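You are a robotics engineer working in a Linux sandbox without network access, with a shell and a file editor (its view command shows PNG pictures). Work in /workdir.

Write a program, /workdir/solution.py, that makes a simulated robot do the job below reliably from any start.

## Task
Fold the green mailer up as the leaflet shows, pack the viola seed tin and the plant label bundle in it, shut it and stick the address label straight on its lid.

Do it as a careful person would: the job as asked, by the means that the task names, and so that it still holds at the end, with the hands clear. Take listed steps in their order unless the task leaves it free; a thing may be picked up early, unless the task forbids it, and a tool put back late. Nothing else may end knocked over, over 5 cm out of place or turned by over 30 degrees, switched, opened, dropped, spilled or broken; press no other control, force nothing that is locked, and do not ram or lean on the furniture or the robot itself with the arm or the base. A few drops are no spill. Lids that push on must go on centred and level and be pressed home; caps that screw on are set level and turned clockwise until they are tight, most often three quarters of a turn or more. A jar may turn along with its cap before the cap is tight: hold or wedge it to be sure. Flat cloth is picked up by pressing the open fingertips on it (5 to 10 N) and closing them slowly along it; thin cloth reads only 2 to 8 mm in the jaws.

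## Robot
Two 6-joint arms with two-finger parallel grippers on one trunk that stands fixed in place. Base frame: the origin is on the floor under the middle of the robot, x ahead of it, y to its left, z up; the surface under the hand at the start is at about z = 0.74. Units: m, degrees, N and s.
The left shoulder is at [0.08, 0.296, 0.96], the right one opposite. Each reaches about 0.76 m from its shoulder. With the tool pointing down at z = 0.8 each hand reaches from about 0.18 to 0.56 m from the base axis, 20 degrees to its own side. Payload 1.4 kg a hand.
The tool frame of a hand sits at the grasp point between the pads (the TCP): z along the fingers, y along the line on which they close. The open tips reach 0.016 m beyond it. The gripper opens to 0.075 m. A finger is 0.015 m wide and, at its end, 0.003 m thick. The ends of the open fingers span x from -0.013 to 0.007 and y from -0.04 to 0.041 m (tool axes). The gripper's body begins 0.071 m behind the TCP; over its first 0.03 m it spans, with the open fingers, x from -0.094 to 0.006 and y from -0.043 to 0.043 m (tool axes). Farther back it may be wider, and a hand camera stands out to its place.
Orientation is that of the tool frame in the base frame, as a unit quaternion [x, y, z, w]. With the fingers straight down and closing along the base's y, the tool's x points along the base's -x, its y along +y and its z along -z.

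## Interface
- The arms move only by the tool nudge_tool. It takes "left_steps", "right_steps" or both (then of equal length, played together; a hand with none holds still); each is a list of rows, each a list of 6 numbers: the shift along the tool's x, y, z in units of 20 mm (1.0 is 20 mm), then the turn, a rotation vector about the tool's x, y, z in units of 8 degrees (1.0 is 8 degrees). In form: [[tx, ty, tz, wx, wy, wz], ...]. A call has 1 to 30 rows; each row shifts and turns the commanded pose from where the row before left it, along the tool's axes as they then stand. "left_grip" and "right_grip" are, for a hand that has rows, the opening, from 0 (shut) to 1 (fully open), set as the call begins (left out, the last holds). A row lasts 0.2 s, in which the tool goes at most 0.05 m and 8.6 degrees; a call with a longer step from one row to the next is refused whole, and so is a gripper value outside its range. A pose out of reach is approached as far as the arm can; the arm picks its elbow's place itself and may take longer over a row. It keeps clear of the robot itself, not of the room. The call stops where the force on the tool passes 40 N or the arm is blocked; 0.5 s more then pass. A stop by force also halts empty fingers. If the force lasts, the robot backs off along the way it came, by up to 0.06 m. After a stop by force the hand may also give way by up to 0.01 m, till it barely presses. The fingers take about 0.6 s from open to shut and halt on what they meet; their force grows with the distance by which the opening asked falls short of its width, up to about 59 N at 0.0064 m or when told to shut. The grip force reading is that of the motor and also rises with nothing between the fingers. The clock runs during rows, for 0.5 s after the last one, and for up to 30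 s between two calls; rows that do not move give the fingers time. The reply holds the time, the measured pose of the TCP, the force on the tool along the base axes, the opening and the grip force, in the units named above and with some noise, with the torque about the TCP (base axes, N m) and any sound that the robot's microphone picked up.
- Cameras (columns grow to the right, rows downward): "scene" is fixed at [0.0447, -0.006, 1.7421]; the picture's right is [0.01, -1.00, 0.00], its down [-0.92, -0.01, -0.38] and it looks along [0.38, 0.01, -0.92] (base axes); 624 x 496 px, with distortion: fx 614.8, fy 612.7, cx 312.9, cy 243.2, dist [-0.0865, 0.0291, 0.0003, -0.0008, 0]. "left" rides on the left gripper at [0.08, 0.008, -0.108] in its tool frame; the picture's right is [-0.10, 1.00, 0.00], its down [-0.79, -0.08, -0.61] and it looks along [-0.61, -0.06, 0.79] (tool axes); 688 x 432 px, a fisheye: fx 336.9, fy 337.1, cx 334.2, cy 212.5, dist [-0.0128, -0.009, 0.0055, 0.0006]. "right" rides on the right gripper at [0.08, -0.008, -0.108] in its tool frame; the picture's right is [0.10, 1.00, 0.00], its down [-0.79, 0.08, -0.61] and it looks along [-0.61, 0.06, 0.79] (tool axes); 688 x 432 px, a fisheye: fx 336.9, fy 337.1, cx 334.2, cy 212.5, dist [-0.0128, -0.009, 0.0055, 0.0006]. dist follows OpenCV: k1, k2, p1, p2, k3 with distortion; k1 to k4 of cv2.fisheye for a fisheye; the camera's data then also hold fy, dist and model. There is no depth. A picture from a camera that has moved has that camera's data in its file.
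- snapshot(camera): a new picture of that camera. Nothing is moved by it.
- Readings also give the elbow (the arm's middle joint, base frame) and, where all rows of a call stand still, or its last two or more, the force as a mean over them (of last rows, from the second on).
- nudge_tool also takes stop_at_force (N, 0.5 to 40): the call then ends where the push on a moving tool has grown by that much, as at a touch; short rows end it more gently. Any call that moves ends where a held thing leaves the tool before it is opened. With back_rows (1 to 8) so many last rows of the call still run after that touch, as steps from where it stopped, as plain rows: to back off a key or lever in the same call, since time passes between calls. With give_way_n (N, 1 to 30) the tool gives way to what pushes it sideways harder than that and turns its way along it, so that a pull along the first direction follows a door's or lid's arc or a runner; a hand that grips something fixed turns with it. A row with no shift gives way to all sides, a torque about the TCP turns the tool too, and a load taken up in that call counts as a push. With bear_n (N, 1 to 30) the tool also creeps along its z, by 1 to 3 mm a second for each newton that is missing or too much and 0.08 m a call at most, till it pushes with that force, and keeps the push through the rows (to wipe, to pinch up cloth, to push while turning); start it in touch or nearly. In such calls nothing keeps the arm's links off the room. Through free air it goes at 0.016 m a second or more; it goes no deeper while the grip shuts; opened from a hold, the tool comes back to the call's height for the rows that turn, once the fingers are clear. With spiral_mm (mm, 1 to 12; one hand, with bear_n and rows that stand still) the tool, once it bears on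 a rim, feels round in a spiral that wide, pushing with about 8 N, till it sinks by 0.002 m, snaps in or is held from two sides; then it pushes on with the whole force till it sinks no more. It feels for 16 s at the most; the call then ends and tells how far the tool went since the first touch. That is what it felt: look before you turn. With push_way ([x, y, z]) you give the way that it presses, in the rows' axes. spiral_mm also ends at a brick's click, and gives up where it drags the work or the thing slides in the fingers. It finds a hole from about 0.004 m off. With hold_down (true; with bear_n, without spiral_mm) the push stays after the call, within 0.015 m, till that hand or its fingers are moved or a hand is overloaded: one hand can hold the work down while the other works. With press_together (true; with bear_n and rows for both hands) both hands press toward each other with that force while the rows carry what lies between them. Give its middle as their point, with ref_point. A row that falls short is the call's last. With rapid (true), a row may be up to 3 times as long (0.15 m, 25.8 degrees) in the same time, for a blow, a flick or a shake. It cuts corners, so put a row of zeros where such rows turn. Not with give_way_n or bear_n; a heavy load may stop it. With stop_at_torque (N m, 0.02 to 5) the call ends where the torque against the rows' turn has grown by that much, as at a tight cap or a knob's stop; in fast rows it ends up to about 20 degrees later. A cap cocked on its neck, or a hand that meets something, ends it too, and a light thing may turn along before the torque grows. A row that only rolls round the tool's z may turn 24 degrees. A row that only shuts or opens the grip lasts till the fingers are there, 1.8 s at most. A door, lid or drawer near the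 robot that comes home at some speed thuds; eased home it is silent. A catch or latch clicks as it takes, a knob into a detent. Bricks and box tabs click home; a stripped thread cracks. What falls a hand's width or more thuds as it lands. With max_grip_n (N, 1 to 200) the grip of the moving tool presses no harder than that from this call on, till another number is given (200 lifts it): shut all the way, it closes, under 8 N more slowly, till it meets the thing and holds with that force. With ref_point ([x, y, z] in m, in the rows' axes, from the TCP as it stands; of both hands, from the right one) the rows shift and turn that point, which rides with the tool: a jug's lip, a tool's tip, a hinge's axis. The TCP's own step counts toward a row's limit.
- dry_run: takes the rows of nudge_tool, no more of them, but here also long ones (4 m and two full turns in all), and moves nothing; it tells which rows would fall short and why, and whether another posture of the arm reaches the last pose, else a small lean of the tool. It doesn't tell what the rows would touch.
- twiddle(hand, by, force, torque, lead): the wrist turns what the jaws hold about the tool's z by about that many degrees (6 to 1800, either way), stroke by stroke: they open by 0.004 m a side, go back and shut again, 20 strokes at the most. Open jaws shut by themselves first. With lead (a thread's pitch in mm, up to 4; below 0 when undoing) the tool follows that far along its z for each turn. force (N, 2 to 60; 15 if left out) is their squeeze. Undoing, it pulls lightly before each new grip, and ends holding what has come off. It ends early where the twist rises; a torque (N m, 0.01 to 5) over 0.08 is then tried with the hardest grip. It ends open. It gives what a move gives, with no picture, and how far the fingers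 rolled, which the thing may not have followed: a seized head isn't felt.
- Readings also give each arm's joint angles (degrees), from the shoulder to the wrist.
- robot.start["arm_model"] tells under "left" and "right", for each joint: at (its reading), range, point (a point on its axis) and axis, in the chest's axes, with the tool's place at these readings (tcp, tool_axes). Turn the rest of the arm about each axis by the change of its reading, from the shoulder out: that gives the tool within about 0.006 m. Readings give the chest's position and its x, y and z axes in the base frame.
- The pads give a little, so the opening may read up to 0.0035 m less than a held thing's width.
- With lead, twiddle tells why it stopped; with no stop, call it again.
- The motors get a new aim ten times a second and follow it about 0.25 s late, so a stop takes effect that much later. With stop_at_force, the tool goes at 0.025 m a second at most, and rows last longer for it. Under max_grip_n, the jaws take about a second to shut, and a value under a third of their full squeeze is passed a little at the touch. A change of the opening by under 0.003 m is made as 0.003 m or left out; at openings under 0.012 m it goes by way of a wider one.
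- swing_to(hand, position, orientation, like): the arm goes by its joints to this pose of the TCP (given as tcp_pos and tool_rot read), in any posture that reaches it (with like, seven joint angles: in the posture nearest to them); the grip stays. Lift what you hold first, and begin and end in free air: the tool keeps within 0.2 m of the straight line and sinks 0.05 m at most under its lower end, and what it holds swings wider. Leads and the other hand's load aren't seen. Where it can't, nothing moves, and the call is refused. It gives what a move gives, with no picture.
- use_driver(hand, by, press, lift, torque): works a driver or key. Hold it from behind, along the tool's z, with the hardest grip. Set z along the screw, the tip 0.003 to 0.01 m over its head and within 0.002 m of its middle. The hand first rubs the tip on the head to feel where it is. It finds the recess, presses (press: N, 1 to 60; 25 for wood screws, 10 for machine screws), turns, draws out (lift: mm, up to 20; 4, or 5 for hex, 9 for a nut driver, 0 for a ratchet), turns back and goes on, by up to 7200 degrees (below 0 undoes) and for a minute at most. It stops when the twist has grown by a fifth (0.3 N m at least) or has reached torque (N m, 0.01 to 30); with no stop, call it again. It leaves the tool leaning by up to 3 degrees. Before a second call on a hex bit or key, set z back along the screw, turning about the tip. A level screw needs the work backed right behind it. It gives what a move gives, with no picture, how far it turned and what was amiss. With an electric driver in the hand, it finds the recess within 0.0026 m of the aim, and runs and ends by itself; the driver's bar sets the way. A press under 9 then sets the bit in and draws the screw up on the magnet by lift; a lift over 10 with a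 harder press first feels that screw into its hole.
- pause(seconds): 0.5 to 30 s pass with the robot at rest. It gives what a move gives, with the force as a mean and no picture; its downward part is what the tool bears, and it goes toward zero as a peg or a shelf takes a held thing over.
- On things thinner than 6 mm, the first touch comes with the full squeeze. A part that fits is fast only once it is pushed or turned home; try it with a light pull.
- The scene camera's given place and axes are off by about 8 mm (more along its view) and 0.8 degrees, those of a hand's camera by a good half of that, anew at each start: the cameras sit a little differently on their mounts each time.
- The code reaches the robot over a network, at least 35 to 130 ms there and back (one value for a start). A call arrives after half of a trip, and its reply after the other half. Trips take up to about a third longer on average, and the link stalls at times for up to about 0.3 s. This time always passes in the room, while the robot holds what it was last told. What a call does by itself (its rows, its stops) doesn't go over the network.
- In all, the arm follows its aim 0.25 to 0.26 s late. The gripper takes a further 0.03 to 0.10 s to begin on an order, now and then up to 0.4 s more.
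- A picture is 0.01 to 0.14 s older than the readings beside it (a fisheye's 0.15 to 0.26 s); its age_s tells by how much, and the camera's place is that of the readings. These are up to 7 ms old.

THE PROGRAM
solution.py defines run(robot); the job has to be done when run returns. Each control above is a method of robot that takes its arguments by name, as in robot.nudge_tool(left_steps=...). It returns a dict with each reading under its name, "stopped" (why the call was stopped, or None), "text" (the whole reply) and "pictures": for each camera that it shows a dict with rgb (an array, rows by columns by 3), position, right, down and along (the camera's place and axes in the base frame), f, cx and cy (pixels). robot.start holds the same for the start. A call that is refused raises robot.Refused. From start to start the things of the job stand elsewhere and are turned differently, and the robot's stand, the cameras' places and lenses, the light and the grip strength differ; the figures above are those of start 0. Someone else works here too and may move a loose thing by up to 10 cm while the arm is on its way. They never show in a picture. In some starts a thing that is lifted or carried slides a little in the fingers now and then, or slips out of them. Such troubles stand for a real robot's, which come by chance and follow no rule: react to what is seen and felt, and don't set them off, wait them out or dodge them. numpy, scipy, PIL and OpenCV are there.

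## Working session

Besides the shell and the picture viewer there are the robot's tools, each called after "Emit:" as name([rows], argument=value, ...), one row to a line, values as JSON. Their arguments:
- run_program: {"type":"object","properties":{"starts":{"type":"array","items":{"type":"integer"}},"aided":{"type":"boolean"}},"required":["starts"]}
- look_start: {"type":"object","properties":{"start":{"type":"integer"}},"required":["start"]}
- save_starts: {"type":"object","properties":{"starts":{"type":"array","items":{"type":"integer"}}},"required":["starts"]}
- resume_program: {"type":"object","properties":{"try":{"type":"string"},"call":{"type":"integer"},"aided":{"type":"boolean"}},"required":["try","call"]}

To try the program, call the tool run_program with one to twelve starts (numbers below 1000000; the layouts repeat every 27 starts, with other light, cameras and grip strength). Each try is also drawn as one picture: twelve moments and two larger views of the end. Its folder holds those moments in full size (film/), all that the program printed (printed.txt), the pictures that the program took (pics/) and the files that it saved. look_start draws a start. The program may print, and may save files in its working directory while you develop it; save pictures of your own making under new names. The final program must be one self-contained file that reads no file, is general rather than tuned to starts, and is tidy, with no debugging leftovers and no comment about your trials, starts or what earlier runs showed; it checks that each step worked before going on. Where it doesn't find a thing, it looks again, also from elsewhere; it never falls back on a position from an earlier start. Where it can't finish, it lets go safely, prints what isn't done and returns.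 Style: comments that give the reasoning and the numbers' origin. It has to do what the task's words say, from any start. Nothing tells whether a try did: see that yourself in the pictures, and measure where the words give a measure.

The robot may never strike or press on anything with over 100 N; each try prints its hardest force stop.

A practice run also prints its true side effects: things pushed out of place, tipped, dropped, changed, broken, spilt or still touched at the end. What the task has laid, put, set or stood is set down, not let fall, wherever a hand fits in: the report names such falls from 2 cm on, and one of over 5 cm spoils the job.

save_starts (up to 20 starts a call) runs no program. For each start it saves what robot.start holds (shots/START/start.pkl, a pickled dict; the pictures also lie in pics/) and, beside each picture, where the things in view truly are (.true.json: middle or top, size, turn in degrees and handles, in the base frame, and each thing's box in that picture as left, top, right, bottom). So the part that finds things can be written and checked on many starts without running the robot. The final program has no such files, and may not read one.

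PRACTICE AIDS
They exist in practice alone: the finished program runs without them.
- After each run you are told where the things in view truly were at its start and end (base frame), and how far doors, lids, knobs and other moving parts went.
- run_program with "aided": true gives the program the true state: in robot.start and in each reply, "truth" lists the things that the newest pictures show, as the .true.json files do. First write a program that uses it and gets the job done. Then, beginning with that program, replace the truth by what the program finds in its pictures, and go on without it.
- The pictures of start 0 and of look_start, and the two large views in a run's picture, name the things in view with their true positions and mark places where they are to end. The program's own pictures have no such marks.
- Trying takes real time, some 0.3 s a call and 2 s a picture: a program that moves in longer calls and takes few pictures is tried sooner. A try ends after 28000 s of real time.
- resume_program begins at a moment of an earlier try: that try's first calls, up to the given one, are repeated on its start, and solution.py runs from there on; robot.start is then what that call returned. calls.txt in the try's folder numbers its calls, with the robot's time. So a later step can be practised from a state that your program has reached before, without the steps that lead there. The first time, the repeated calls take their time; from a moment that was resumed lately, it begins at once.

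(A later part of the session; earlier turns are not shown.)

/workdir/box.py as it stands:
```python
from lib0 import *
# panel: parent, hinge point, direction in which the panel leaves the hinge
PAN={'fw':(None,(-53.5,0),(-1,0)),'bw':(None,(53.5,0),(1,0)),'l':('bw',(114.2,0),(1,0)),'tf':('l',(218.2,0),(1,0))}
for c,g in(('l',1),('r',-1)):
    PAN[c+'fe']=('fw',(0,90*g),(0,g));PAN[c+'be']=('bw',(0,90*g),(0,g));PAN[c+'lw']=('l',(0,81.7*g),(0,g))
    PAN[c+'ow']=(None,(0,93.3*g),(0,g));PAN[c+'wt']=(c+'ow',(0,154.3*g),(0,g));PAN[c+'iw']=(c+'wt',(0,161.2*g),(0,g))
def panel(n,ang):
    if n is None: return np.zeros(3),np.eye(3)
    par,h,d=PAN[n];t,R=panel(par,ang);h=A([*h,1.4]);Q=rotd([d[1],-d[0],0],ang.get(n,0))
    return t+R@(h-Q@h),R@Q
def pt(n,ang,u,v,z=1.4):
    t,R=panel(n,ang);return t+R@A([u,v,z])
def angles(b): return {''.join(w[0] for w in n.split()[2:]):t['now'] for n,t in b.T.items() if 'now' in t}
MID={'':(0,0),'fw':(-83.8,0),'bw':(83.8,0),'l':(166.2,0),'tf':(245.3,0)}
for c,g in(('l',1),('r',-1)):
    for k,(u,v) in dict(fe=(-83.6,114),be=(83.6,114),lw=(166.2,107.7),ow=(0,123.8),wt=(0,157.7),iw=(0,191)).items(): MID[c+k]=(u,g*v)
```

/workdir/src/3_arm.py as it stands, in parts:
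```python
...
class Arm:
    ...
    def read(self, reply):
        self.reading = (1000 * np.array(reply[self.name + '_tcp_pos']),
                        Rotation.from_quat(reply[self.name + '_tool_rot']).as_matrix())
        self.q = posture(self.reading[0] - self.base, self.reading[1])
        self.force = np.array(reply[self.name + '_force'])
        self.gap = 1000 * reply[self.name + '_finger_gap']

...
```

```bash
cd /workdir && cat src/7_fold.py && cat harness.py && cat solution.py
```

```text
# ---------------------------------------------------------------------------- folding

PAD = vec(5, OPEN / 2, 16)  # the front corner of the outer finger's pad, with the jaws open
READY = To(vec(-20, 195, 120), leaning(10, -25))  # beside the mailer, with all of it in view


def finger(offset):
    """The end of the finger that stands this far out along the closing line."""
    return vec(-3, offset, 16)


def jaws_on(panel, u, v, approach, flip=1, **angles):
    """Jaws on a panel's point, coming from a given direction."""
    return spot(panel, u, v, **angles), pointing(-unit(approach), -flip * facing(panel, **angles))


def flap_in_line(parent, approach, **angles):
    """The angle at which a side flap of that panel points along the approach."""
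    return np.degrees(np.arctan2(approach @ facing(parent, **angles), approach[1]))


class Folder(Watcher):
    """The folds. Card springs back to about 0.6 of the farthest it was held for 15 s, so each
    crease is taken far past its place and held there."""

    def ready(self, *arms):
        self.move({arm: [READY] for arm in arms}, stride=35)
        for arm in arms:
            if norm(self.at(arm) - READY.point) > 6:  # the count of the command has gone astray
                self.settle(arm)
                self.go(arm, READY)

    def pin(self, arm, u, v, turn, force, gap=41, via=()):
        """Press the card on the table with both fingertips; one alone would let it swivel."""
        if arm.push.any():
            self.unpin(arm)
        self.go(arm, *via, To(vec(u, v, 28), turn), gap=gap, stride=30)
        self.go(arm, To(vec(u, v, 11)), To(vec(u, v, 3), rows=3), To(push=-force * Z, rows=5))

    def unpin(self, arm, *then):
        self.go(arm, To(push=0), To(self.aimed_at(arm) + 24 * Z), *then)

    def drag(self, pose):
        """Slide the blank under a fingertip on each outer wall. It trails, so it takes some tries."""
        goal, grip = flat_frame(*pose), vec(0, 130, 0)
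        for _ in range(5):
            origin, axes = self.mailer.frame
            ends = {arm: arm.mirror @ axes.T @ (goal[0] + goal[1] @ arm.mirror @ grip - origin) for arm in self.arms}
            if max(norm(end - grip) for end in ends.values()) < 14:
                return
            self.move({arm: [To(grip + 40 * Z, leaning(20, 0, -20))] for arm in ends}, gap=0, stride=35)
            self.move({arm: [To(grip + 11 * Z), To(grip + 3 * Z, rows=2), To(push=-6 * Z)] for arm in ends})
            self.move({arm: [To(push=3.5 * unit(end - grip) - 6 * Z), To(end + 7 * unit(end - grip) + 3 * Z, rows=7),
                             To(rows=2), To(end + 3 * Z, push=-4 * Z),
                             To(push=0), To(end + 40 * Z)] for arm, end in ends.items()})
            self.mailer = Mailer(pose, self.mailer.angles)
            self.ready(*self.arms)
            self.look()

    def prise(self, arm, panel, u, edge, lean, shares, farthest, thrust, lift):
        """Card that lies flat cannot be pinched. Pushed against its cut edge, a pad has friction
        enough to lift it and set a first fold. shares say how the creases split that fold."""
        helper = self.other(arm)
        bearing = helper.push[2] * Z
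        self.go(arm, To(vec(u, edge + 10, 30), leaning(lean, -14, 15)), tip=PAD, gap=OPEN)
        self.go(arm, To(vec(u, edge + 4, 7)), To(vec(u, edge + 4, -1), push=-2 * Z, rows=3), tip=PAD, still=1)
        # The fingertip may stick on the table short of the edge; too hard a push makes it jump over.
        for force in (3, 5, 7, 9):
            self.go(arm, To(vec(u, edge - 3, -1), push=vec(0, -force, -2.5), rows=3), tip=PAD, still=1)
            if self.at(arm, PAD)[1] < edge - 1 - 0.45 * force:  # the arm bends 0.45 mm a newton unread
                break
        self.mark(f'edge{force}')
        self.move({arm: [To(push=vec(0, -thrust, -2), rows=3)], helper: [To(push=bearing - thrust / 2 * Y, rows=3)]}, tip=PAD)
        self.mark('thrust')
        # From 30 degrees on friction matters less and less, and the thrust fades.
        slopes = np.arange(0, farthest + 1, 7)
        thrusts = thrust * np.interp(slopes, (35, 80), (1, 0.3))
        self.move({arm: [To(spot(panel, u, edge, 0, **{name: share * a for name, share in shares.items()}) - 3 * Z,
                            push=about(X, a) @ vec(0, -t, lift), rows=1) for a, t in zip(slopes, thrusts)],
                   helper: [To(push=bearing - t * np.cos(np.radians(a)) / 2 * Y, rows=1) for a, t in zip(slopes, thrusts)]},
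                  tip=PAD)
        self.mark('prised')
        self.move({arm: [To(self.at(arm, PAD) + vec(0, 20, 12), push=0), To(vec(u, edge + 25, 85))],
                   helper: [To(push=bearing, rows=2)]}, tip=PAD)

    def grip_flap(self, arm, grip, edge, squeeze, gap=24):
        """Bring the lower finger in under the edge of a prised flap, then pinch it."""
        lower = TIP - gap / 2 * np.sign(grip.turn[2, 1]) * Y
        under = vec(edge[0], edge[1] + 3, max(edge[2] - 12, 7))
        end = grip.point + grip.turn @ (lower - TIP)
        self.go(arm, To(under + vec(0, 22, 45), grip.turn), To(under + vec(0, 10, 5)), tip=lower, gap=gap)
        self.go(arm, To(under), To(np.r_[end[:2], max(end[2], 6)]), tip=lower, stride=8, still=1)
        self.mark('under')
        self.go(arm, grip._replace(rows=3), gap=0, squeeze=squeeze, still=2)
        self.mark('pinched')

    def prise_wing(self, arm):
        self.pin(self.other(arm), 150, 40, leaning(15, -25, -90), 18, gap=30, via=[To(vec(60, 100, 90))])
        self.go(arm, To(vec(150, 165, 90)), stride=35)
        self.prise(arm, 'wing', 178, 133.7, 15, dict(wing=1), 77, 13, 4)
        self.look(arm, wing=(-5, 50))

    @staticmethod
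    def on_wing(wall, away=0, push=None, slant=-0.1, lid=-3):
        """Jaws on the lid's wing, whose crease turns as the wall rises so that the wrist need not."""
        angles, approach = dict(back=wall, lid=lid), unit(vec(slant, 0.8, 0.6))
        point, turn = jaws_on('wing', 170, 102, approach, wing=flap_in_line('lid', approach, **angles), **angles)
        return To(point + away * approach, turn, push)

    def lift_back_wall(self, arm):
        """By the lid's wing, which is a long lever: 3.3 N there yields the wall's crease."""
        helper = self.other(arm)
        self.pin(helper, 5, 45, leaning(40, -8, -90), 17, gap=0)
        self.grip_flap(arm, self.on_wing(0, lid=0), spot('wing', 175, 133.7, 0, wing=self.angles(arm)['wing']), 22)
        self.go(arm, *[self.on_wing(a, push=min(3.3, a / 4) * facing('back', back=a)) for a in np.linspace(0, 112, 16)[1:]],
                stride=10)
        self.mark('112')
        self.wait(8)
        self.go(arm, *[self.on_wing(a, push=(a - 66) / 14 * facing('back', back=a)) for a in np.linspace(112, 66, 6)])
        self.go(arm, To(rows=2), self.on_wing(66, 60), gap=45)
        self.unpin(helper, To(vec(-10, 120, 80)))
        self.ready(*self.arms)
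        self.look(arm, back=(0, 90), wing=(-10, 50))

    def grip_wing(self, arm):
        wall = self.angles(arm)['back']
        self.go(arm, self.on_wing(wall, 75, slant=0, lid=4), gap=41)
        self.go(arm, self.on_wing(wall, slant=0, lid=4), stride=12)
        self.pinch(arm, 22)
        self.mark('pinched')
        return wall

    def overfold_back_wall(self, arm):
        """The lid comes down over the floor, so the helper holds its own side flap. The push goes
        downward as soon as it can, which keeps the blank from turning."""
        def pressing(wall, share=1.0):
            across = 3.3 * facing('back', back=wall)
            down = -3.5 / max(0.58, abs(np.cos(np.radians(wall)))) * Z
            return self.on_wing(wall, push=share * (across + np.clip((wall - 95) / 25, 0, 1) * (down - across)), slant=0)

        helper = self.other(arm)
        self.pin(helper, 10, 140, leaning(12, -30), 17, gap=0)
        wall = self.grip_wing(arm)
        self.go(arm, *[pressing(a, min(1, (a - wall) / 40)) for a in np.linspace(wall, 118, 8)[1:]], stride=10, still=1)
        self.mark('118')
        self.go(arm, *[pressing(a) for a in np.linspace(118, 150, 6)[1:]], stride=10, still=1)
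        self.mark('150')
        self.go(arm, *[pressing(a) for a in np.linspace(150, 166, 4)[1:]], stride=10, still=1)
        self.mark('166')
        self.wait(20)
        self.go(arm, *[pressing(a, (a - 98) / 68) for a in np.linspace(166, 98, 10)])
        self.go(arm, To(rows=2), self.on_wing(98, 60, slant=0), gap=45)
        self.unpin(helper)
        self.ready(*self.arms)
        self.look(arm, back=(40, 120), wing=(-10, 50))

    def prise_ear(self, arm):
        self.prise(arm, 'front_ear', -78, 138, 10, dict(front_ear=1), 77, 10, 2.5)
        self.look(arm, front_ear=(-12, 50))

    @staticmethod
    def on_ear(wall, flip=1, slant=0.0, away=0):
        approach = unit(vec(slant, 0.8, 0.6))
        point, turn = jaws_on('front_ear', -88, 108, approach, flip, front=wall,
                              front_ear=flap_in_line('front', approach, front=wall))
        return To(point + away * approach, turn)

    def lift_front_wall(self, arm):
        """By its ear. The wrist's roll ends at 104 degrees."""
        self.grip_flap(arm, self.on_ear(0), spot('front_ear', -85, 138, 0, front_ear=self.angles(arm)['front_ear']), 50)
        self.go(arm, *[self.on_ear(a, slant=max(0, a - 80) / 200) for a in np.linspace(0, 104, 14)[1:]], stride=10, still=1)
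        self.mark('104')
        self.go(arm, *[self.on_ear(a) for a in np.linspace(90, 56, 5)])
        self.go(arm, To(rows=2), self.on_ear(56, away=55), gap=34)
        self.look(arm, front=(0, 80), front_ear=(0, 70))

    def overfold_front_wall(self, arm):
        """The same hold with the hand half a turn back takes the wall as far as it goes."""
        wall = self.angles(arm)['front']
        self.go(arm, self.on_ear(wall, -1, -0.15, 55), gap=34)
        self.go(arm, self.on_ear(wall, -1, -0.15), stride=10, still=1)
        self.pinch(arm, 50)
        self.mark('pinched')
        self.go(arm, *[self.on_ear(a, -1, -0.15) for a in np.linspace(wall, 160, 14)[1:]], stride=10, still=1)
        self.mark('top')
        self.wait(20)
        self.go(arm, *[self.on_ear(a, -1, -0.15) for a in np.linspace(160, 97, 8)[1:]])
        self.go(arm, To(rows=2), self.on_ear(97, -1, -0.15, 60), gap=45)
        self.ready(arm)
        self.look(arm, front=(40, 110), front_ear=(0, 70))

    def fold_ear(self, arm, wall):
        """Sweep the ear round with the shut fingertips until it nearly lies on its wall."""
        ear, now = wall + '_ear', self.angles(arm)
        u, turn, farthest, force = (78.5, leaning(38, -25), 168, 2.5) if wall == 'back' else (-78.5, leaning(0, -22), 152, 2)

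        def behind(angle, share=0.0, radius=34, off=5):
            angles = {wall: now[wall], ear: angle}
            return To(spot(ear, u, EAR_V + radius, -off, **angles), turn, share * force * facing(ear, **angles))

        first = min(0, now[ear])
        outside = behind(first, 0, 75, 12)
        self.go(arm, To(outside.point + 50 * Z, turn), outside, behind(first, 0, 34, 12), gap=0)
        self.go(arm, *[behind(a, 1) for a in np.linspace(10, farthest, 15)], still=1)
        self.mark(ear)
        self.wait(15)
        clear = behind(80, 0, 34, 25)
        self.go(arm, *[behind(a, (a - 90) / 75) for a in np.linspace(farthest, 90, 5)], clear,
                To(clear.point + vec(-20 * (u > 0), 30, 50)))
        self.ready(arm)
        self.look(arm, **{wall: (50, 100), ear: (-15, 130)})

    def seat_front_wall(self, arm):
        """A folded crease stays anywhere within some 20 degrees, and the ears' sweep pushed it out."""
        def outside(wall, force=0):
            return To(spot('front', -98.5, 62, -5, front=wall), leaning(15, -20), force * X)

        start = outside(self.angles(arm)['front'] - 25)
        self.go(arm, To(start.point + vec(0, 30, 60), start.turn), start, outside(80, 1), outside(95, 2), gap=0, still=1)
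        self.mark('seat')
        self.go(arm, To(start.point + 10 * X, push=0), To(start.point + vec(0, 40, 60)), READY)

    def seat_back_wall(self, arm):
        self.grip_wing(arm)
        self.go(arm, self.on_wing(99, 0, 1.5 * facing('back', back=99), 0, 4), stride=6, still=2)
        self.mark('seat')
        self.go(arm, self.on_wing(90, 0, 0, 0, 4), stride=6)
        self.go(arm, To(rows=2), self.on_wing(90, 70, 0, 0, 4), gap=30)
        self.ready(arm)

    def prise_side(self, arm):
        """The two creases at the wall's top are half as stiff as its foot's, so they take most of it."""
        self.go(arm, To(vec(-6, 215, 90)), stride=35)
        self.prise(arm, 'inner', -6, RIM_V, 22, dict(outer=0.16, top=0.42, inner=0.42), 84, 8, 2.2)
        self.look(arm, outer=(-5, 20), top=(-5, 40), inner=(-5, 40))

    def raise_side(self, arm):
        """Pinch the curled rim and stand the whole flap up, which folds the outer wall's foot."""
        def on_rim(outer, curl, away=0, force=0):
            angles = dict(outer=outer, top=curl / 2, inner=curl / 2)
            along = folded('inner', angles)[1][:, 1]
            point, turn = jaws_on('inner', 0, 200, along, **angles)
            return To(point + away * along, turn @ about(Y, -22), force * facing('outer', **angles))

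        start = on_rim(0, 36)
        lower = TIP - 19 * np.sign(start.turn[2, 1]) * Y
        self.go(arm, To(vec(-8, 245, 70), start.turn), To(vec(-8, 245, 30)), To(vec(-8, 235, 9)), To(vec(0, 203, 9), rows=3),
                tip=lower, gap=38)
        self.go(arm, start._replace(rows=3), still=1)
        self.pinch(arm, 30)
        self.mark('pinched')
        self.go(arm, *[on_rim(a, np.interp(a, [0, 50, 88], [36, 15, 6]), force=2) for a in np.linspace(0, 88, 12)[1:]], still=1)
        self.mark('up')
        self.go(arm, *[on_rim(a, 12) for a in (75, 62, 52)])
        self.go(arm, To(rows=2), on_rim(52, 12, 50), gap=50)
        self.look(arm, outer=(0, 70), top=(-5, 40), inner=(-5, 40))

    def roll_side(self, arm):
        """The inner finger pushes the flap upright and bends it over; then the jaws straddle the wall,
        slide down it and squeeze it double, and a push down clicks the tabs into the floor."""
        def behind(outer, curl, force=2.5):
            angles = dict(outer=outer, top=curl / 2, inner=curl / 2)
            return To(spot('inner', 0, INNER_V + 38, -3, **angles), leaning(31, -28), force * facing('inner', **angles))

        start = behind(min(44, self.angles(arm)['outer'] + 4), 17)
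        self.go(arm, To(start.point + vec(0, 45, 50), start.turn), To(start.point + vec(0, 30, -5)),
                To(start.point + vec(0, 5, -3)), tip=finger(-26.5), gap=49.5)
        self.go(arm, *[behind(a, 20) for a in (55, 70, 85, 92)], *[behind(92, a, 3.5) for a in (35, 50, 65, 80, 95)],
                tip=finger(-26.5), still=1)
        self.mark('arc')
        self.go(arm, To(vec(0, 94, 48), leaning(31, -20), vec(0, -1, -3), 3), tip=finger(18), gap=36, still=1)
        self.go(arm, To(vec(0, 95, 24), leaning(31, -6), vec(0, -1, -2), 4), To(vec(0, 95, 17), leaning(31, 0), 0, 2),
                tip=finger(18), still=1)
        self.mark('down')
        self.sounds = ''
        self.go(arm, To(vec(0, 90, 15), rows=3), gap=0, still=5)
        self.mark('squeezed')
        self.go(arm, gap=0, squeeze=12, still=2)  # a hard squeeze locks the layers by friction
        for force in (10, 16, 22):
            self.go(arm, To(vec(0, 90, 14), push=-force * Z, rows=2), still=1)
            self.mark(force)
        self.go(arm, To(vec(0, 90, 17), push=-6 * Z, rows=3), gap=0, squeeze=30, still=2)

    def mark(self, tag):
        pass


"dev harness: logging, checkpoints, truth"
import sys,os,pickle,time,traceback,numpy as np
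sys.path.insert(0,'/workdir')
import main
from main import *
np.set_printoptions(suppress=True,linewidth=200,precision=1)
SHORT={'fw':'front','bw':'back','l':'lid','tf':'tuck'}
for c,s in(('l',''),('r','_r')):
    for k,v in dict(fe='front_ear',be='back_ear',lw='wing',ow='outer',wt='top',iw='inner').items(): SHORT[c+k]=v+s
LONG={v:k for k,v in SHORT.items()}
import box
MID={SHORT.get(k,'floor'):v for k,v in box.MID.items()}
def brief(an,low=2.5): return ' '.join(f'{LONG[k]}={v:.0f}' for k,v in an.items() if abs(v)>=low)
class Spy:
    def __init__(s,robot):
        s.robot=robot;s.start=robot.start;s.Refused=robot.Refused;s.n=0;s.T={};s.age={};s.f=open('log.txt','w');s.logs=[];s.upd(robot.start);s.clock=0;s.looks=[]
    def say(s,*a): print(*a,file=s.f,flush=True)
    def upd(s,r):
        for t in r.get('truth',[]): s.T[t['name']]=t;s.age[t['name']]=s.n
    def __getattr__(s,name):
        def f(**k):
            try: r=getattr(s.robot,name)(**k)
            except s.robot.Refused as e: s.n+=1;s.say('  ! refused',s.n,name,str(e)[:150]);raise
            s.n+=1
            if name=='snapshot': s.upd(r)
            s.clock=r.get('clock',s.clock)
            for l in r['text'].split('\n'):
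                if any(w in l for w in('heard','reach','short','stopped','leant','thud')): s.say('  !',s.n,l[:130])
            s.logs.append((name,k,{a:b for a,b in r.items() if a!='pictures'},s.n));return r
        return f
    def mailer(s,prior,age=3):
        "true mailer from the middles of its panels; unseen creases keep the prior"
        an=dict(prior.angles);obs={};known=set()
        for n,t in s.T.items():
            if s.n-s.age[n]<age and n.startswith('green mailer') and 'inside' not in n and 'centre' in t:
                k=SHORT.get(''.join(w[0] for w in n.split()[2:]),'floor');obs[k]=np.array(t['centre'])*1000
                if 'now' in t: an[k]=t['now'];known.add(k)
        if len(obs)<2: return prior,known
        free=[k for k in CREASES if k not in known];a0=np.array([an[k] for k in free],float)
        def res(x):
            a=dict(an,**dict(zip(free,x[3:])));o,R=flat_frame(*x[:3])
            return np.r_[np.concatenate([R@spot(k,*MID[k],**a)+o-p for k,p in obs.items()]),(x[3:]-a0)*0.01]
        x=least_squares(res,np.r_[prior.pose,a0]).x
        return Mailer(x[:3],dict(an,**dict(zip(free,x[3:])))),known
def slim(p):
    "a picture small enough to keep"
    q=Picture.__new__(Picture);q.__dict__.update({k:v for k,v in p.__dict__.items() if k in('focal','middle','fisheye','lens','eye','axes','told','table_colour')})
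    return dict(q.__dict__,raw=cv2.imencode('.png',p.raw)[1],arm=p.arm.name if p.arm else None)
def unslim(d):
    p=Picture(dict(f=d['focal'][0],fy=d['focal'][1],cx=d['middle'][0],cy=d['middle'][1],model='fisheye' if d['fisheye'] else '',dist=d['lens'],position=d['eye']/1000,right=d['axes'][:,0],down=d['axes'][:,1],along=d['axes'][:,2],rgb=cv2.imdecode(d['raw'],1)),d['table_colour'])
    p.raw=cv2.imdecode(d['raw'],1);p.arm=d['arm'];return p
def dev(cls,cheat=True,marks=True):
    class Dev(cls):
        def picture(s,camera,shot=None):
            shot=shot or s.call('snapshot',camera=camera)['pictures'][camera]
            p=super().picture(camera,shot);p.raw=shot['rgb'];return p
        def true(s,age=3):
            s.truth,known=s.robot.mailer(getattr(s,'truth',s.mailer),age);return s.truth
        def track(s,pictures,spans):
            true=s.true(len(pictures));prior=s.mailer
            s.robot.looks.append(dict(n=s.robot.n,pictures=[slim(p) for p in pictures],spans=spans,prior=(prior.pose,prior.angles),true=(true.pose,true.angles),hands=[(a.true_pose(a.q),a.gap) for a in s.arms]))
            s.robot.say(s.robot.n,'LOOK',true.pose,brief(true.angles))
            if cheat: return true
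            m=super().track(pictures,spans)
            s.robot.say('     err',m.pose-true.pose,brief({k:m.angles[k]-true.angles[k] for k in CREASES},5));return m
        def mark(s,tag):
            if not marks: return
            s.robot.snapshot(camera='scene');t=s.true(1);d=s.mailer.frame[1].T@(t.frame[0]-s.mailer.frame[0])
            hands=' '.join(f"{a.name[0].upper()}{np.round(s.at(a)).astype(int)}{np.round(s.at(a)-s.aimed_at(a)).astype(int)}g{a.gap:.1f}" for a in s.arms)
            s.robot.say(s.robot.n,' ',tag,brief(t.angles,4),'| d',np.round(d[:2]),round(t.pose[2]-s.mailer.pose[2],1),hands)
    return Dev
def save(job,name):
    d={k:v for k,v in job.__dict__.items() if k!='robot' and not callable(v)}
    pickle.dump((d,job.robot.n),open(f'{name}.ck','wb'));job.robot.say('== checkpoint',name,'call',job.robot.n,'clock',job.robot.clock)
def load(cls,robot,f):
    import glob
    job=cls.__new__(cls);d,n=pickle.load(open(glob.glob(f)[0],'rb'));job.__dict__.update(d);job.robot=robot;robot.n=n;return job
def guard(spy,f):
    try: f()
    except Exception: spy.say(traceback.format_exc()[-700:])
    finally: pickle.dump(spy.logs,open('logs.pkl','wb'));pickle.dump(spy.looks,open('looks.pkl','wb'))
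import sys;sys.path.insert(0,'/workdir')
from harness import *
def run(robot):
    spy=Spy(robot)
    def f():
        j=load(dev(Folder),spy,'/workdir/runs/085*/ears2.ck');L,R=j.arms
        j.unpin(L,To(vec(-10,70,95)),READY)
        j.pin(R,8,33,leaning(34,-6),12,via=[To(vec(-30,150,100),leaning(34,-6)),To(vec(-20,33,90))]);j.look()
        j.seat_front_wall(L);j.look();j.seat_back_wall(L);j.look();save(j,'seated')
        for i in range(3):
            if j.angles(L)['top']+j.angles(L)['inner']<12: j.prise_side(L)
        j.raise_side(L);save(j,'raised')
        j.pin(R,0,130,leaning(32,-12),12,via=[To(vec(-25,40,90)),To(vec(-25,130,90))]);j.look()
        j.roll_side(L);save(j,'side1')
        j.unpin(R);j.ready(R);j.look()
        for i in range(3):
            if j.angles(R)['top']+j.angles(R)['inner']<12: j.prise_side(R)
        j.raise_side(R);j.roll_side(R);save(j,'side2');j.look()
    guard(spy,f)
```

```bash
cd /workdir && cat src/2_vision.py
```

```text
# ---------------------------------------------------------------------------- pictures

# Colours are divided by the table's, which takes out the light and the camera's cast. The card
# then reads as below, and anything grey, such as a hand, as a multiple of (1, 1.08, 1.26).
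CARD_COLOUR = vec(0.39, 0.73, 0.60)
EXCESS_GREEN = vec(-0.69, 1, -0.31)  # gives zero on both table and grey, 0.275 on the card


def sample(image, pixels, outside=0.0):
    return map_coordinates(image, [pixels[..., 1], pixels[..., 0]], order=1, cval=outside)


def ridges(image, steepness):
    """Edge points to a fraction of a pixel, with the direction in which the image rises."""
    slope = np.stack([cv2.Sobel(image, cv2.CV_32F, *d, scale=1 / 8) for d in ((1, 0), (0, 1))], -1)
    size = norm(slope)
    rows, columns = np.nonzero(size > steepness)
    pixels, uphill, here = np.c_[columns, rows].astype(float), unit(slope[rows, columns]), size[rows, columns]
    before, after = sample(size, pixels - uphill), sample(size, pixels + uphill)
    peak = (here >= before) & (here > after)
    shift = (before - after)[peak] / (before - 2 * here + after)[peak] / 2
    return pixels[peak] + shift[:, None] * uphill[peak], uphill[peak]


class Picture:
    """One picture with its camera's place; eye and axes are corrected by the calibration."""

    def __init__(self, shot, table_colour=None):
        self.focal, self.middle = vec(shot['f'], shot.get('fy', shot['f'])), vec(shot['cx'], shot['cy'])
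        self.fisheye = shot.get('model') == 'fisheye'
        self.lens = np.array(shot.get('dist', np.zeros(5)), float)
        self.eye = 1000 * np.array(shot['position'], float)
        self.axes = Rotation.from_matrix(np.array([shot['right'], shot['down'], shot['along']]).T).as_matrix()
        self.told = self.eye, self.axes
        rgb = cv2.GaussianBlur(shot['rgb'].astype(np.float32), (0, 0), 0.9)
        self.table_colour = self.guess_table_colour(rgb) if table_colour is None else table_colour
        self.rgb = (rgb / self.table_colour).astype(np.float32)
        red, green, blue = np.moveaxis(self.rgb, -1, 0)
        self.excess = (self.rgb @ EXCESS_GREEN).astype(np.float32)
        greenness, blueness = self.excess / (green + 0.08), (blue - red) / (blue + red + 0.05)
        self.card = greenness > 0.17  # half the card's
        self.table = (abs(greenness) < 0.07) & (abs(blueness) < 0.055) & (green > 0.35) & (green < 1.4)
        self.outline = None

    @staticmethod
    def guess_table_colour(rgb):
        """The card is green under any cast. It suggests the table's colour, which is then sought nearby."""
        colours = rgb[::3, ::3].reshape(-1, 3) + 1
        card = colours[colours @ EXCESS_GREEN > 0.25 * colours[:, 1] + 3]
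        if len(card) < 100:
            raise Trouble('no green card in view')
        guess = np.median(card, 0) / CARD_COLOUR
        for spread in (0.06, 0.04, 0.04):
            ratio = np.log(colours / guess)
            shade = ratio.mean(1)
            near = (abs(shade) < 0.3) & (norm(ratio - shade[:, None]) < spread)
            guess = np.median(colours[near], 0) if near.sum() > 100 else guess
        return guess

    def bend(self, flat):
        """The lens: ideal image coordinates (angles, in a fisheye) to real ones."""
        r2, k = (flat ** 2).sum(-1, keepdims=True), self.lens
        if self.fisheye:
            return flat * (1 + r2 * (k[0] + r2 * (k[1] + r2 * (k[2] + r2 * k[3]))))
        skew = k[[3, 2]]
        return flat * (1 + r2 * (k[0] + r2 * (k[1] + r2 * k[4])) + 2 * (flat @ skew)[..., None]) + r2 * skew

    def pixels(self, points):
        seen = (points - self.eye) @ self.axes
        if self.fisheye:
            flat = unit(seen[..., :2]) * np.arctan2(norm(seen[..., :2]), seen[..., 2])[..., None]
        else:
            flat = seen[..., :2] / np.maximum(seen[..., 2:], 1)
        return self.bend(np.clip(flat, -1.6, 1.6)) * self.focal + self.middle

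    def rays(self, pixels):
        """Unit rays in the camera's own axes."""
        flat = real = (pixels - self.middle) / self.focal
        for _ in range(8):
            flat = flat + real - self.bend(flat)
        if self.fisheye:
            angle = norm(flat)[..., None]
            return np.concatenate([unit(flat) * np.sin(angle), np.cos(angle)], -1)
        return unit(np.concatenate([flat, np.ones_like(flat[..., :1])], -1))

    def lookup(self, image, points):
        """The image's values where these points show, and zero out of view."""
        column, row = np.moveaxis(np.rint(self.pixels(points)).astype(int), -1, 0)
        inside = (column >= 0) & (column < image.shape[1]) & (row >= 0) & (row < image.shape[0])
        values = image[row * inside, column * inside]
        values[~inside] = 0
        return values

    def card_edges(self, most=450):
        """Rays through the card's edges, the direction across each, and which of them are firm.

        Card against table is firm: it must be the mailer's outline. Card against card or against
        something pale may be an edge, a shadow or a drawing on the leaflet. Card against dark
        grey is a hand in front of it, and is left out.
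        """
        if self.outline is None:
            card, table, green = self.card.astype(np.float32), self.table.astype(np.float32), self.rgb[..., 1]
            pixels, inward = ridges(self.excess, 0.025)
            within, beyond = pixels + 2.5 * inward, pixels - 3.5 * inward
            border = (sample(card, within) > 0.9) & (sample(card, beyond, 1) < 0.1)
            firm = border & (sample(table, beyond) > 0.9) & (sample(table, beyond - 2 * inward) > 0.5)
            pale = border & (sample(green, beyond) > 1.3)
            folds, uphill = ridges(np.log(green + 0.1), 0.035)
            inner = (sample(card, folds + 4 * uphill) > 0.9) & (sample(card, folds - 4 * uphill) > 0.9)
            groups = [np.c_[pixels, inward][firm], np.r_[np.c_[pixels, inward][pale], np.c_[folds, uphill][inner]]]
            groups = [g[np.linspace(0, len(g) - 1, min(len(g), most)).astype(int)] for g in groups]
            found = np.vstack(groups)
            rays = self.rays(found[:, :2])
            along = self.rays(found[:, :2] + found[:, [3, 2]] * [-1, 1])
            self.outline = rays, unit(np.cross(rays, along)), np.arange(len(found)) < len(groups[0])
        return self.outline


Match = namedtuple('Match', 'gap normal ray depth panel firm')


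def match_edges(mailer, picture, eye, axes):
    """Pair each edge point with an edge of the model; gap is how far it lies outside that edge.

    With the eye, an edge spans a plane, and a convex panel shows where a ray is inside all of its
    planes. That holds for any lens.
    """
    rays, across, firm = picture.card_edges()
    rays, across, each = rays @ axes.T, across @ axes.T, np.arange(len(rays))
    normals = mailer.turns[:, :, 2]
    ends = mailer.edges - eye
    height = (ends[:, 0, 0] * normals).sum(1)
    ends = ends - (np.sign(height)[:, None] * normals * THICKNESS / 2)[:, None, None]  # the face in view
    planes = unit(np.cross(ends[:, :, 0], ends[:, :, 1])) * -np.sign(height)[:, None, None]
    beyond = np.einsum('ni,pei->npe', rays, planes, optimize=True)
    edge, outside = beyond.argmax(2), beyond.max(2)
    # Seen edge-on, the planes leave an endless sliver: a cone round the panel cuts it off.
    corners = unit(ends[:, :, 0])
    axis = unit(corners.sum(1))
    width = np.arccos(np.einsum('pei,pi->pe', corners, axis).min(1))
    outside = np.maximum(outside, np.arccos(np.clip(rays @ axis.T, -1, 1)) - width - 0.003)
    a, b = np.moveaxis(ends[np.arange(len(NAMES)), edge], 2, 0)
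    normal = planes[np.arange(len(NAMES)), edge]
    depth = norm(np.cross(a, b)) / (norm(np.cross(rays[:, None], b - a)) + 1e-9)
    depth = np.minimum(depth, np.maximum(norm(a), norm(b)))
    gap = outside * depth
    cover = np.where(gap < -3, abs(height / (rays @ normals.T + 1e-9)), np.inf).min(1)
    hidden = depth > cover[:, None] + 6
    askew = abs(np.einsum('npi,ni->np', normal, across)) < 0.9
    loose = abs(gap) + 1000 * (hidden | askew)
    panel = np.where(firm, outside.argmin(1), loose.argmin(1))
    gap = np.where(firm | (loose[each, panel] < 1000), gap[each, panel], 1000)
    return Match(gap, normal[each, panel], rays, depth[each, panel], panel, firm)


def edge_noise(match, picture):
    """Half a pixel from the picture and 0.7 mm from the model's outline."""
    return np.hypot(0.7, 0.5 * match.depth / picture.focal[0])


Fit = namedtuple('Fit', 'mailer cameras weight')


def fit_mailer(mailer, pictures, pose_doubt, angle_doubts, camera_doubt, reaches, firm_only=False):
    """Robust Gauss-Newton on the edges for the mailer's pose, some creases and a small shift and
    turn of each camera. The doubts are the priors' spreads; reaches say from how far an edge
    pulls in each round. weight is the inverse covariance of the unknowns, in that order.
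    """
    creases = list(angle_doubts)
    first = 3 + len(creases)
    prior = 1 / np.r_[pose_doubt, list(angle_doubts.values()), np.tile(np.repeat(camera_doubt, 3), len(pictures))] ** 2
    change, start, degree = np.zeros(len(prior)), mailer, np.radians(1)
    for reach in reaches:
        weight, pull = np.diag(prior), prior * change
        cameras = change[first:].reshape(-1, 6)
        for i, (picture, camera) in enumerate(zip(pictures, cameras)):
            eye = picture.eye + camera[:3]
            m = match_edges(mailer, picture, eye, rotation(degree * camera[3:]) @ picture.axes)
            points = eye + m.ray * m.depth[:, None]
            slope = np.zeros((len(points), len(prior)))
            slope[:, :2] = -m.normal[:, :2]
            slope[:, 2] = -degree * np.cross(points - mailer.frame[0], m.normal)[:, 2]
            for k, crease in enumerate(creases):
                hinge, axis = mailer.hinge(crease)
                slope[:, 3 + k] = -degree * (np.cross(points - hinge, m.normal) @ axis) * Mailer.CARRIES[crease][m.panel]
            slope[:, first + 6 * i:first + 6 * i + 6] = np.c_[m.normal, degree * np.cross(points - eye, m.normal)]
            noise = edge_noise(m, picture)
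            scale = np.maximum(np.where(m.firm, reach, min(reach, 4)), 2 * noise)
            # Neighbouring points share their errors, so ten of them count as one.
            trust = np.where(m.firm, 0.1, 0 if firm_only else 0.04) / (1 + (m.gap / scale) ** 2) ** 2 / (scale / 2) ** 2
            weight += slope.T @ (slope * trust[:, None])
            pull += slope.T @ (trust * m.gap)
        change -= np.linalg.solve(weight, pull)
        mailer = Mailer(start.pose + change[:3],
                        {**start.angles, **{c: start.angles[c] + d for c, d in zip(creases, change[3:])}})
    return Fit(mailer, change[first:].reshape(-1, 6), weight)


def search_pose(mailer, pictures, poses):
    """Of these poses, the one that puts most of the model on card and least of it on the table."""
    origin, axes = mailer.frame
    dots = (mailer.dots()[::3] - origin) @ axes
    scores = np.zeros(len(poses))
    for picture in pictures:
        votes = picture.card.astype(np.int8) - picture.table
        for yaw in np.unique(poses[:, 2]):
            these = poses[:, 2] == yaw
            points = (dots @ about(Z, yaw).T + TABLE_Z * Z) + (poses[these] * [1, 1, 0])[:, None]
            scores[these] += picture.lookup(votes, points).mean(1)
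    return Mailer(poses[scores.argmax()], mailer.angles), scores.max()
```

```bash
cd /workdir; wc pipe.py; ls exp | tr '\n' ' '
```

```text
  302   637 18670 pipe.py
e1.py e10.py e11.py e12.py e13.py e14.py e15.py e16.py e17.py e18.py e19.py e2.py e20.py e21.py e22.py e23.py e24.py e25.py e26.py e27.py e28.py e29.py e3.py e30.py e31.py e32.py e33.py e34.py e35.py e36.py e37.py e38.py e39.py e4.py e40.py e41.py e42.py e43.py e44.py e45.py e46.py e47.py e48.py e49.py e5.py e50.py e51.py e52.py e53.py e54.py e55.py e56.py e57.py e58.py e59.py e6.py e7.py e8.py e9.py 
```

```bash
cd /workdir && grep -n "^def \|^class " pipe.py; python - <<'E'
import re
s=open('pipe.py').read()
parts=re.split(r'(?m)^(?=def )',s)
d={}
for p in parts:
    m=re.match(r'def (\w+)',p)
    if m: d[m.group(1)]=p
for k in ('hold_front','wing','tuck','shut','press_lid'):
    print(d.get(k))
E
```

```text
4:def mir(h,path):
15:def mgo(b,h,path,tip=TIP,grip=None,**k):
18:def lnow(b,h,tip=TIP):
20:def look(b,cams=('scene',)):
24:def lift(b,h,dz=22,**k):
26:def hold(b,h,p,R,F=14,grip=0.65,via=()):
29:def drag(b,x,y,yaw):
39:def strut_ear(b,h='left',u=-78):
50:def ear_grasp(al,back=0,F=0,flip=1,du=0):
54:def front_wall(b,h='left'):
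71:def ear(b,h,name,R,hh,r,top=165,F=2.5):
79:def ears(b,h):
81:def strut_side(b,h,u=-6):
95:def raise_side(b,h):
106:def seat_walls(b,h):
118:def roll_side(b,h):
132:def wing_grasp(al,back=0,F=0,lid=0,du=-0.1):
136:def seat_back(b,h,to=99):
142:def arc(b,h):
150:def seat_front(b,h):
156:def O(g): return A([-0.003,g/2000,0.016])
157:def swap(b,h):
162:def fork(b,h):
173:def hold_front(b,h,v=50,F=12):
177:def unhold_front(b,h):
179:def wing(b,h,top=158,r=40):
189:def tuck(b,h,top=130):
205:def tuck(b,h,top=130,wait=10,d0=(0.02,1,0.25)):
219:def Vr(lam,sg=50): return rotd([0,1,0],-lam)@rotd([1,0,0],-sg)@rotd([0,0,1],-90)@DOWN
220:def shut(b,h):
238:def lower_lid(b,h,to=58):
244:def shut(b,h):
268:def lower_lid(b,h,to=55):
275:def shut(b,h,v=15):
295:def press_lid(b,h,v=10):
def hold_front(b,h,v=50,F=12):
    R=ori(-90,(0,-25));p=A([-54,v,35.])
    mgo(b,h,[(p+[0,45,90],R),(p+[0,22,45],),(p,)],grip=0.4,max_grip_n=200,step=15)
    mgo(b,h,[(None,)],grip=0,max_grip_n=35,still=4);mgo(b,h,[(None,None,[0,0,-F],3)]);b.rep(h,'holdf')

def wing(b,h,top=158,r=40):
    def P(w,f=1,off=4):
        an={'bw':89,'l':b.an['l']+f*4*np.cos(np.radians(w)),'llw':w}
        return pt('llw',an,166,81.7+r,-off),ori(0,(np.interp(w,[0,150],[-5,38]),-50)),f*4*panel('llw',an)[1][:,2]
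    p,R,_=P(0,0,16)
    mgo(b,h,[([0,200,140],R),(p+[0,45,30],),(p,)],grip=0,max_grip_n=200)
    mgo(b,h,[P(w) for w in np.linspace(8,80,8)],still=1);b.rep(h,'wing');b.see()
    mgo(b,h,[P(w) for w in np.linspace(90,top,8)],still=1);b.rep(h,'wing');b.see();b.call('pause',seconds=15)
    p=P(85,0,20)[0]
    mgo(b,h,[P(w,(w-90)/70) for w in np.linspace(top,90,5)]+[(p,None,0),(p+[-10,70,30],)]);look(b)

def tuck(b,h,top=130,wait=10,d0=(0.02,1,0.25)):
    l0=b.an['l'];d=unit(d0)
    def G(t,back=0,r=33):
        an=dict(bw=89,l=l0,tf=t);R=panel('tf',an)[1]
        return pt('tf',an,218.2+r,55)+back*d,frame(-d,y=R[:,2])
    p,R=G(3,60);R0=frame(-unit([0,1,1.2]),y=[-1,0,0])
    mgo(b,h,[([-10,190,170],),([40,170,240],R0),(p,R)],grip=0.45,max_grip_n=200);b.say(np.degrees(b.arm[h].q))
    mgo(b,h,[G(3)],step=12)
    mgo(b,h,[(None,)],grip=0,max_grip_n=40,still=4);b.rep(h,'tuck');b.see()
    for W in ((10,70),(78,top)):
        mgo(b,h,[G(t) for t in np.linspace(*W,8)],still=1);b.rep(h,'tuck');b.snap('scene');b.see();b.say(np.degrees(b.arm[h].q))
    b.call('pause',seconds=wait);e=top*0.58
    mgo(b,h,[G(t) for t in np.linspace(top,e,7)[1:]]);mgo(b,h,[(None,),(None,),G(e,60)],grip=0.35);look(b)
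    mgo(b,h,[([0,200,190],R0),([0,200,140],ori(0,(-5,-50)))])

def shut(b,h,v=15):
    sy=np.sign(-Vr(0)[0,1]);Fr=lambda g:A([0.003,sy*(g/2000+0.001),0.016]);Re=lambda g:A([0.003,-sy*g/2000,0.016])
    def P(l,t,lam,F=0,up=1,r=28,Fu=0):
        return pt('tf',dict(bw=90,l=l,tf=t),218.2+r,v,-up),Vr(lam,10),A([Fu,0,-F])
    l0,t0=b.an['l'],b.an['tf'];g=40
    def st(tag,T):
        b.snap('scene');b.see(tag);t,Q=panel('tf',b.an);t2,Q2=panel('l',b.an)
        b.say('F',np.round(Q.T@(lnow(b,h,Fr(g))[0]*[1,SG[h],1]-t)-[218.2,0,0],1),'R',np.round(Q2.T@(lnow(b,h,Re(g))[0]*[1,SG[h],1]-t2)-[218.2,0,0],1),b.arm[h].F,b.arm[h].gap)
    mgo(b,h,[([0,170,220],Vr(8,10)),P(l0,t0,6,0,35),P(l0,t0,6,0,6)],Fr(g),grip=g/75,max_grip_n=200)
    mgo(b,h,[P(l0,t0,6,0,0)+(2,),P(l0,88,6,3)+(2,),P(l0+2,100,6,6)+(2,),P(l0+7,108,6,8.5)+(2,)],Fr(g),still=1);st('press',Fr(g))
    mgo(b,h,[P(20,108,6,7)+(2,),P(32,103,6,5)+(2,),P(43,100,8,4)+(2,)],Fr(g),still=1);st('43',Fr(g))
    g=28
    mgo(b,h,[P(48,120,17,3.5)+(3,)],Fr(g),grip=g/75,still=2);st('fork',Fr(g))
    mgo(b,h,[P(60,120,26,3)+(3,),P(73,118,34,3)+(3,)],Fr(g),still=1);st('in',Fr(g));b.ck('v')
    g=50;Q=lambda l,F,up=1:(pt('l',dict(bw=90,l=l),218.2-26,v,-up),Vr(14,10),A([0,0,-F]))
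    mgo(b,h,[Q(73,3)+(3,)],Re(g),grip=g/75,still=1);st('open',Re(g))
    for F in (5,9,14):
        mgo(b,h,[Q(90,F)+(4,)],Re(g),still=1);st(F,Re(g))
    b.call('pause',seconds=10)
    mgo(b,h,[Q(90,0),Q(90,0,60),([-30,200,150],)],Re(g));look(b);b.call('pause',seconds=10);look(b)

def press_lid(b,h,v=10):
    T=A([0.0,0,0.016]);l0=b.an['l']
    Q=lambda l,F,up=1:(pt('l',dict(bw=90,l=l),218.2-20,v,-up),ori(0,(8,-5)),A([0,0,-F]))
    mgo(b,h,[Q(l0,0,50),Q(l0,0,6)],T,grip=0,max_grip_n=200)
    for F in (3,6,10,16):
        mgo(b,h,[Q(90,F)+(4 if F==3 else 2,)],T,still=1);b.snap('scene');b.see(F);b.rep(h,'',T)
    b.call('pause',seconds=15)
    mgo(b,h,[Q(90,0),Q(90,0,60),([-30,200,150],)],T);look(b);b.call('pause',seconds=30);look(b)
```

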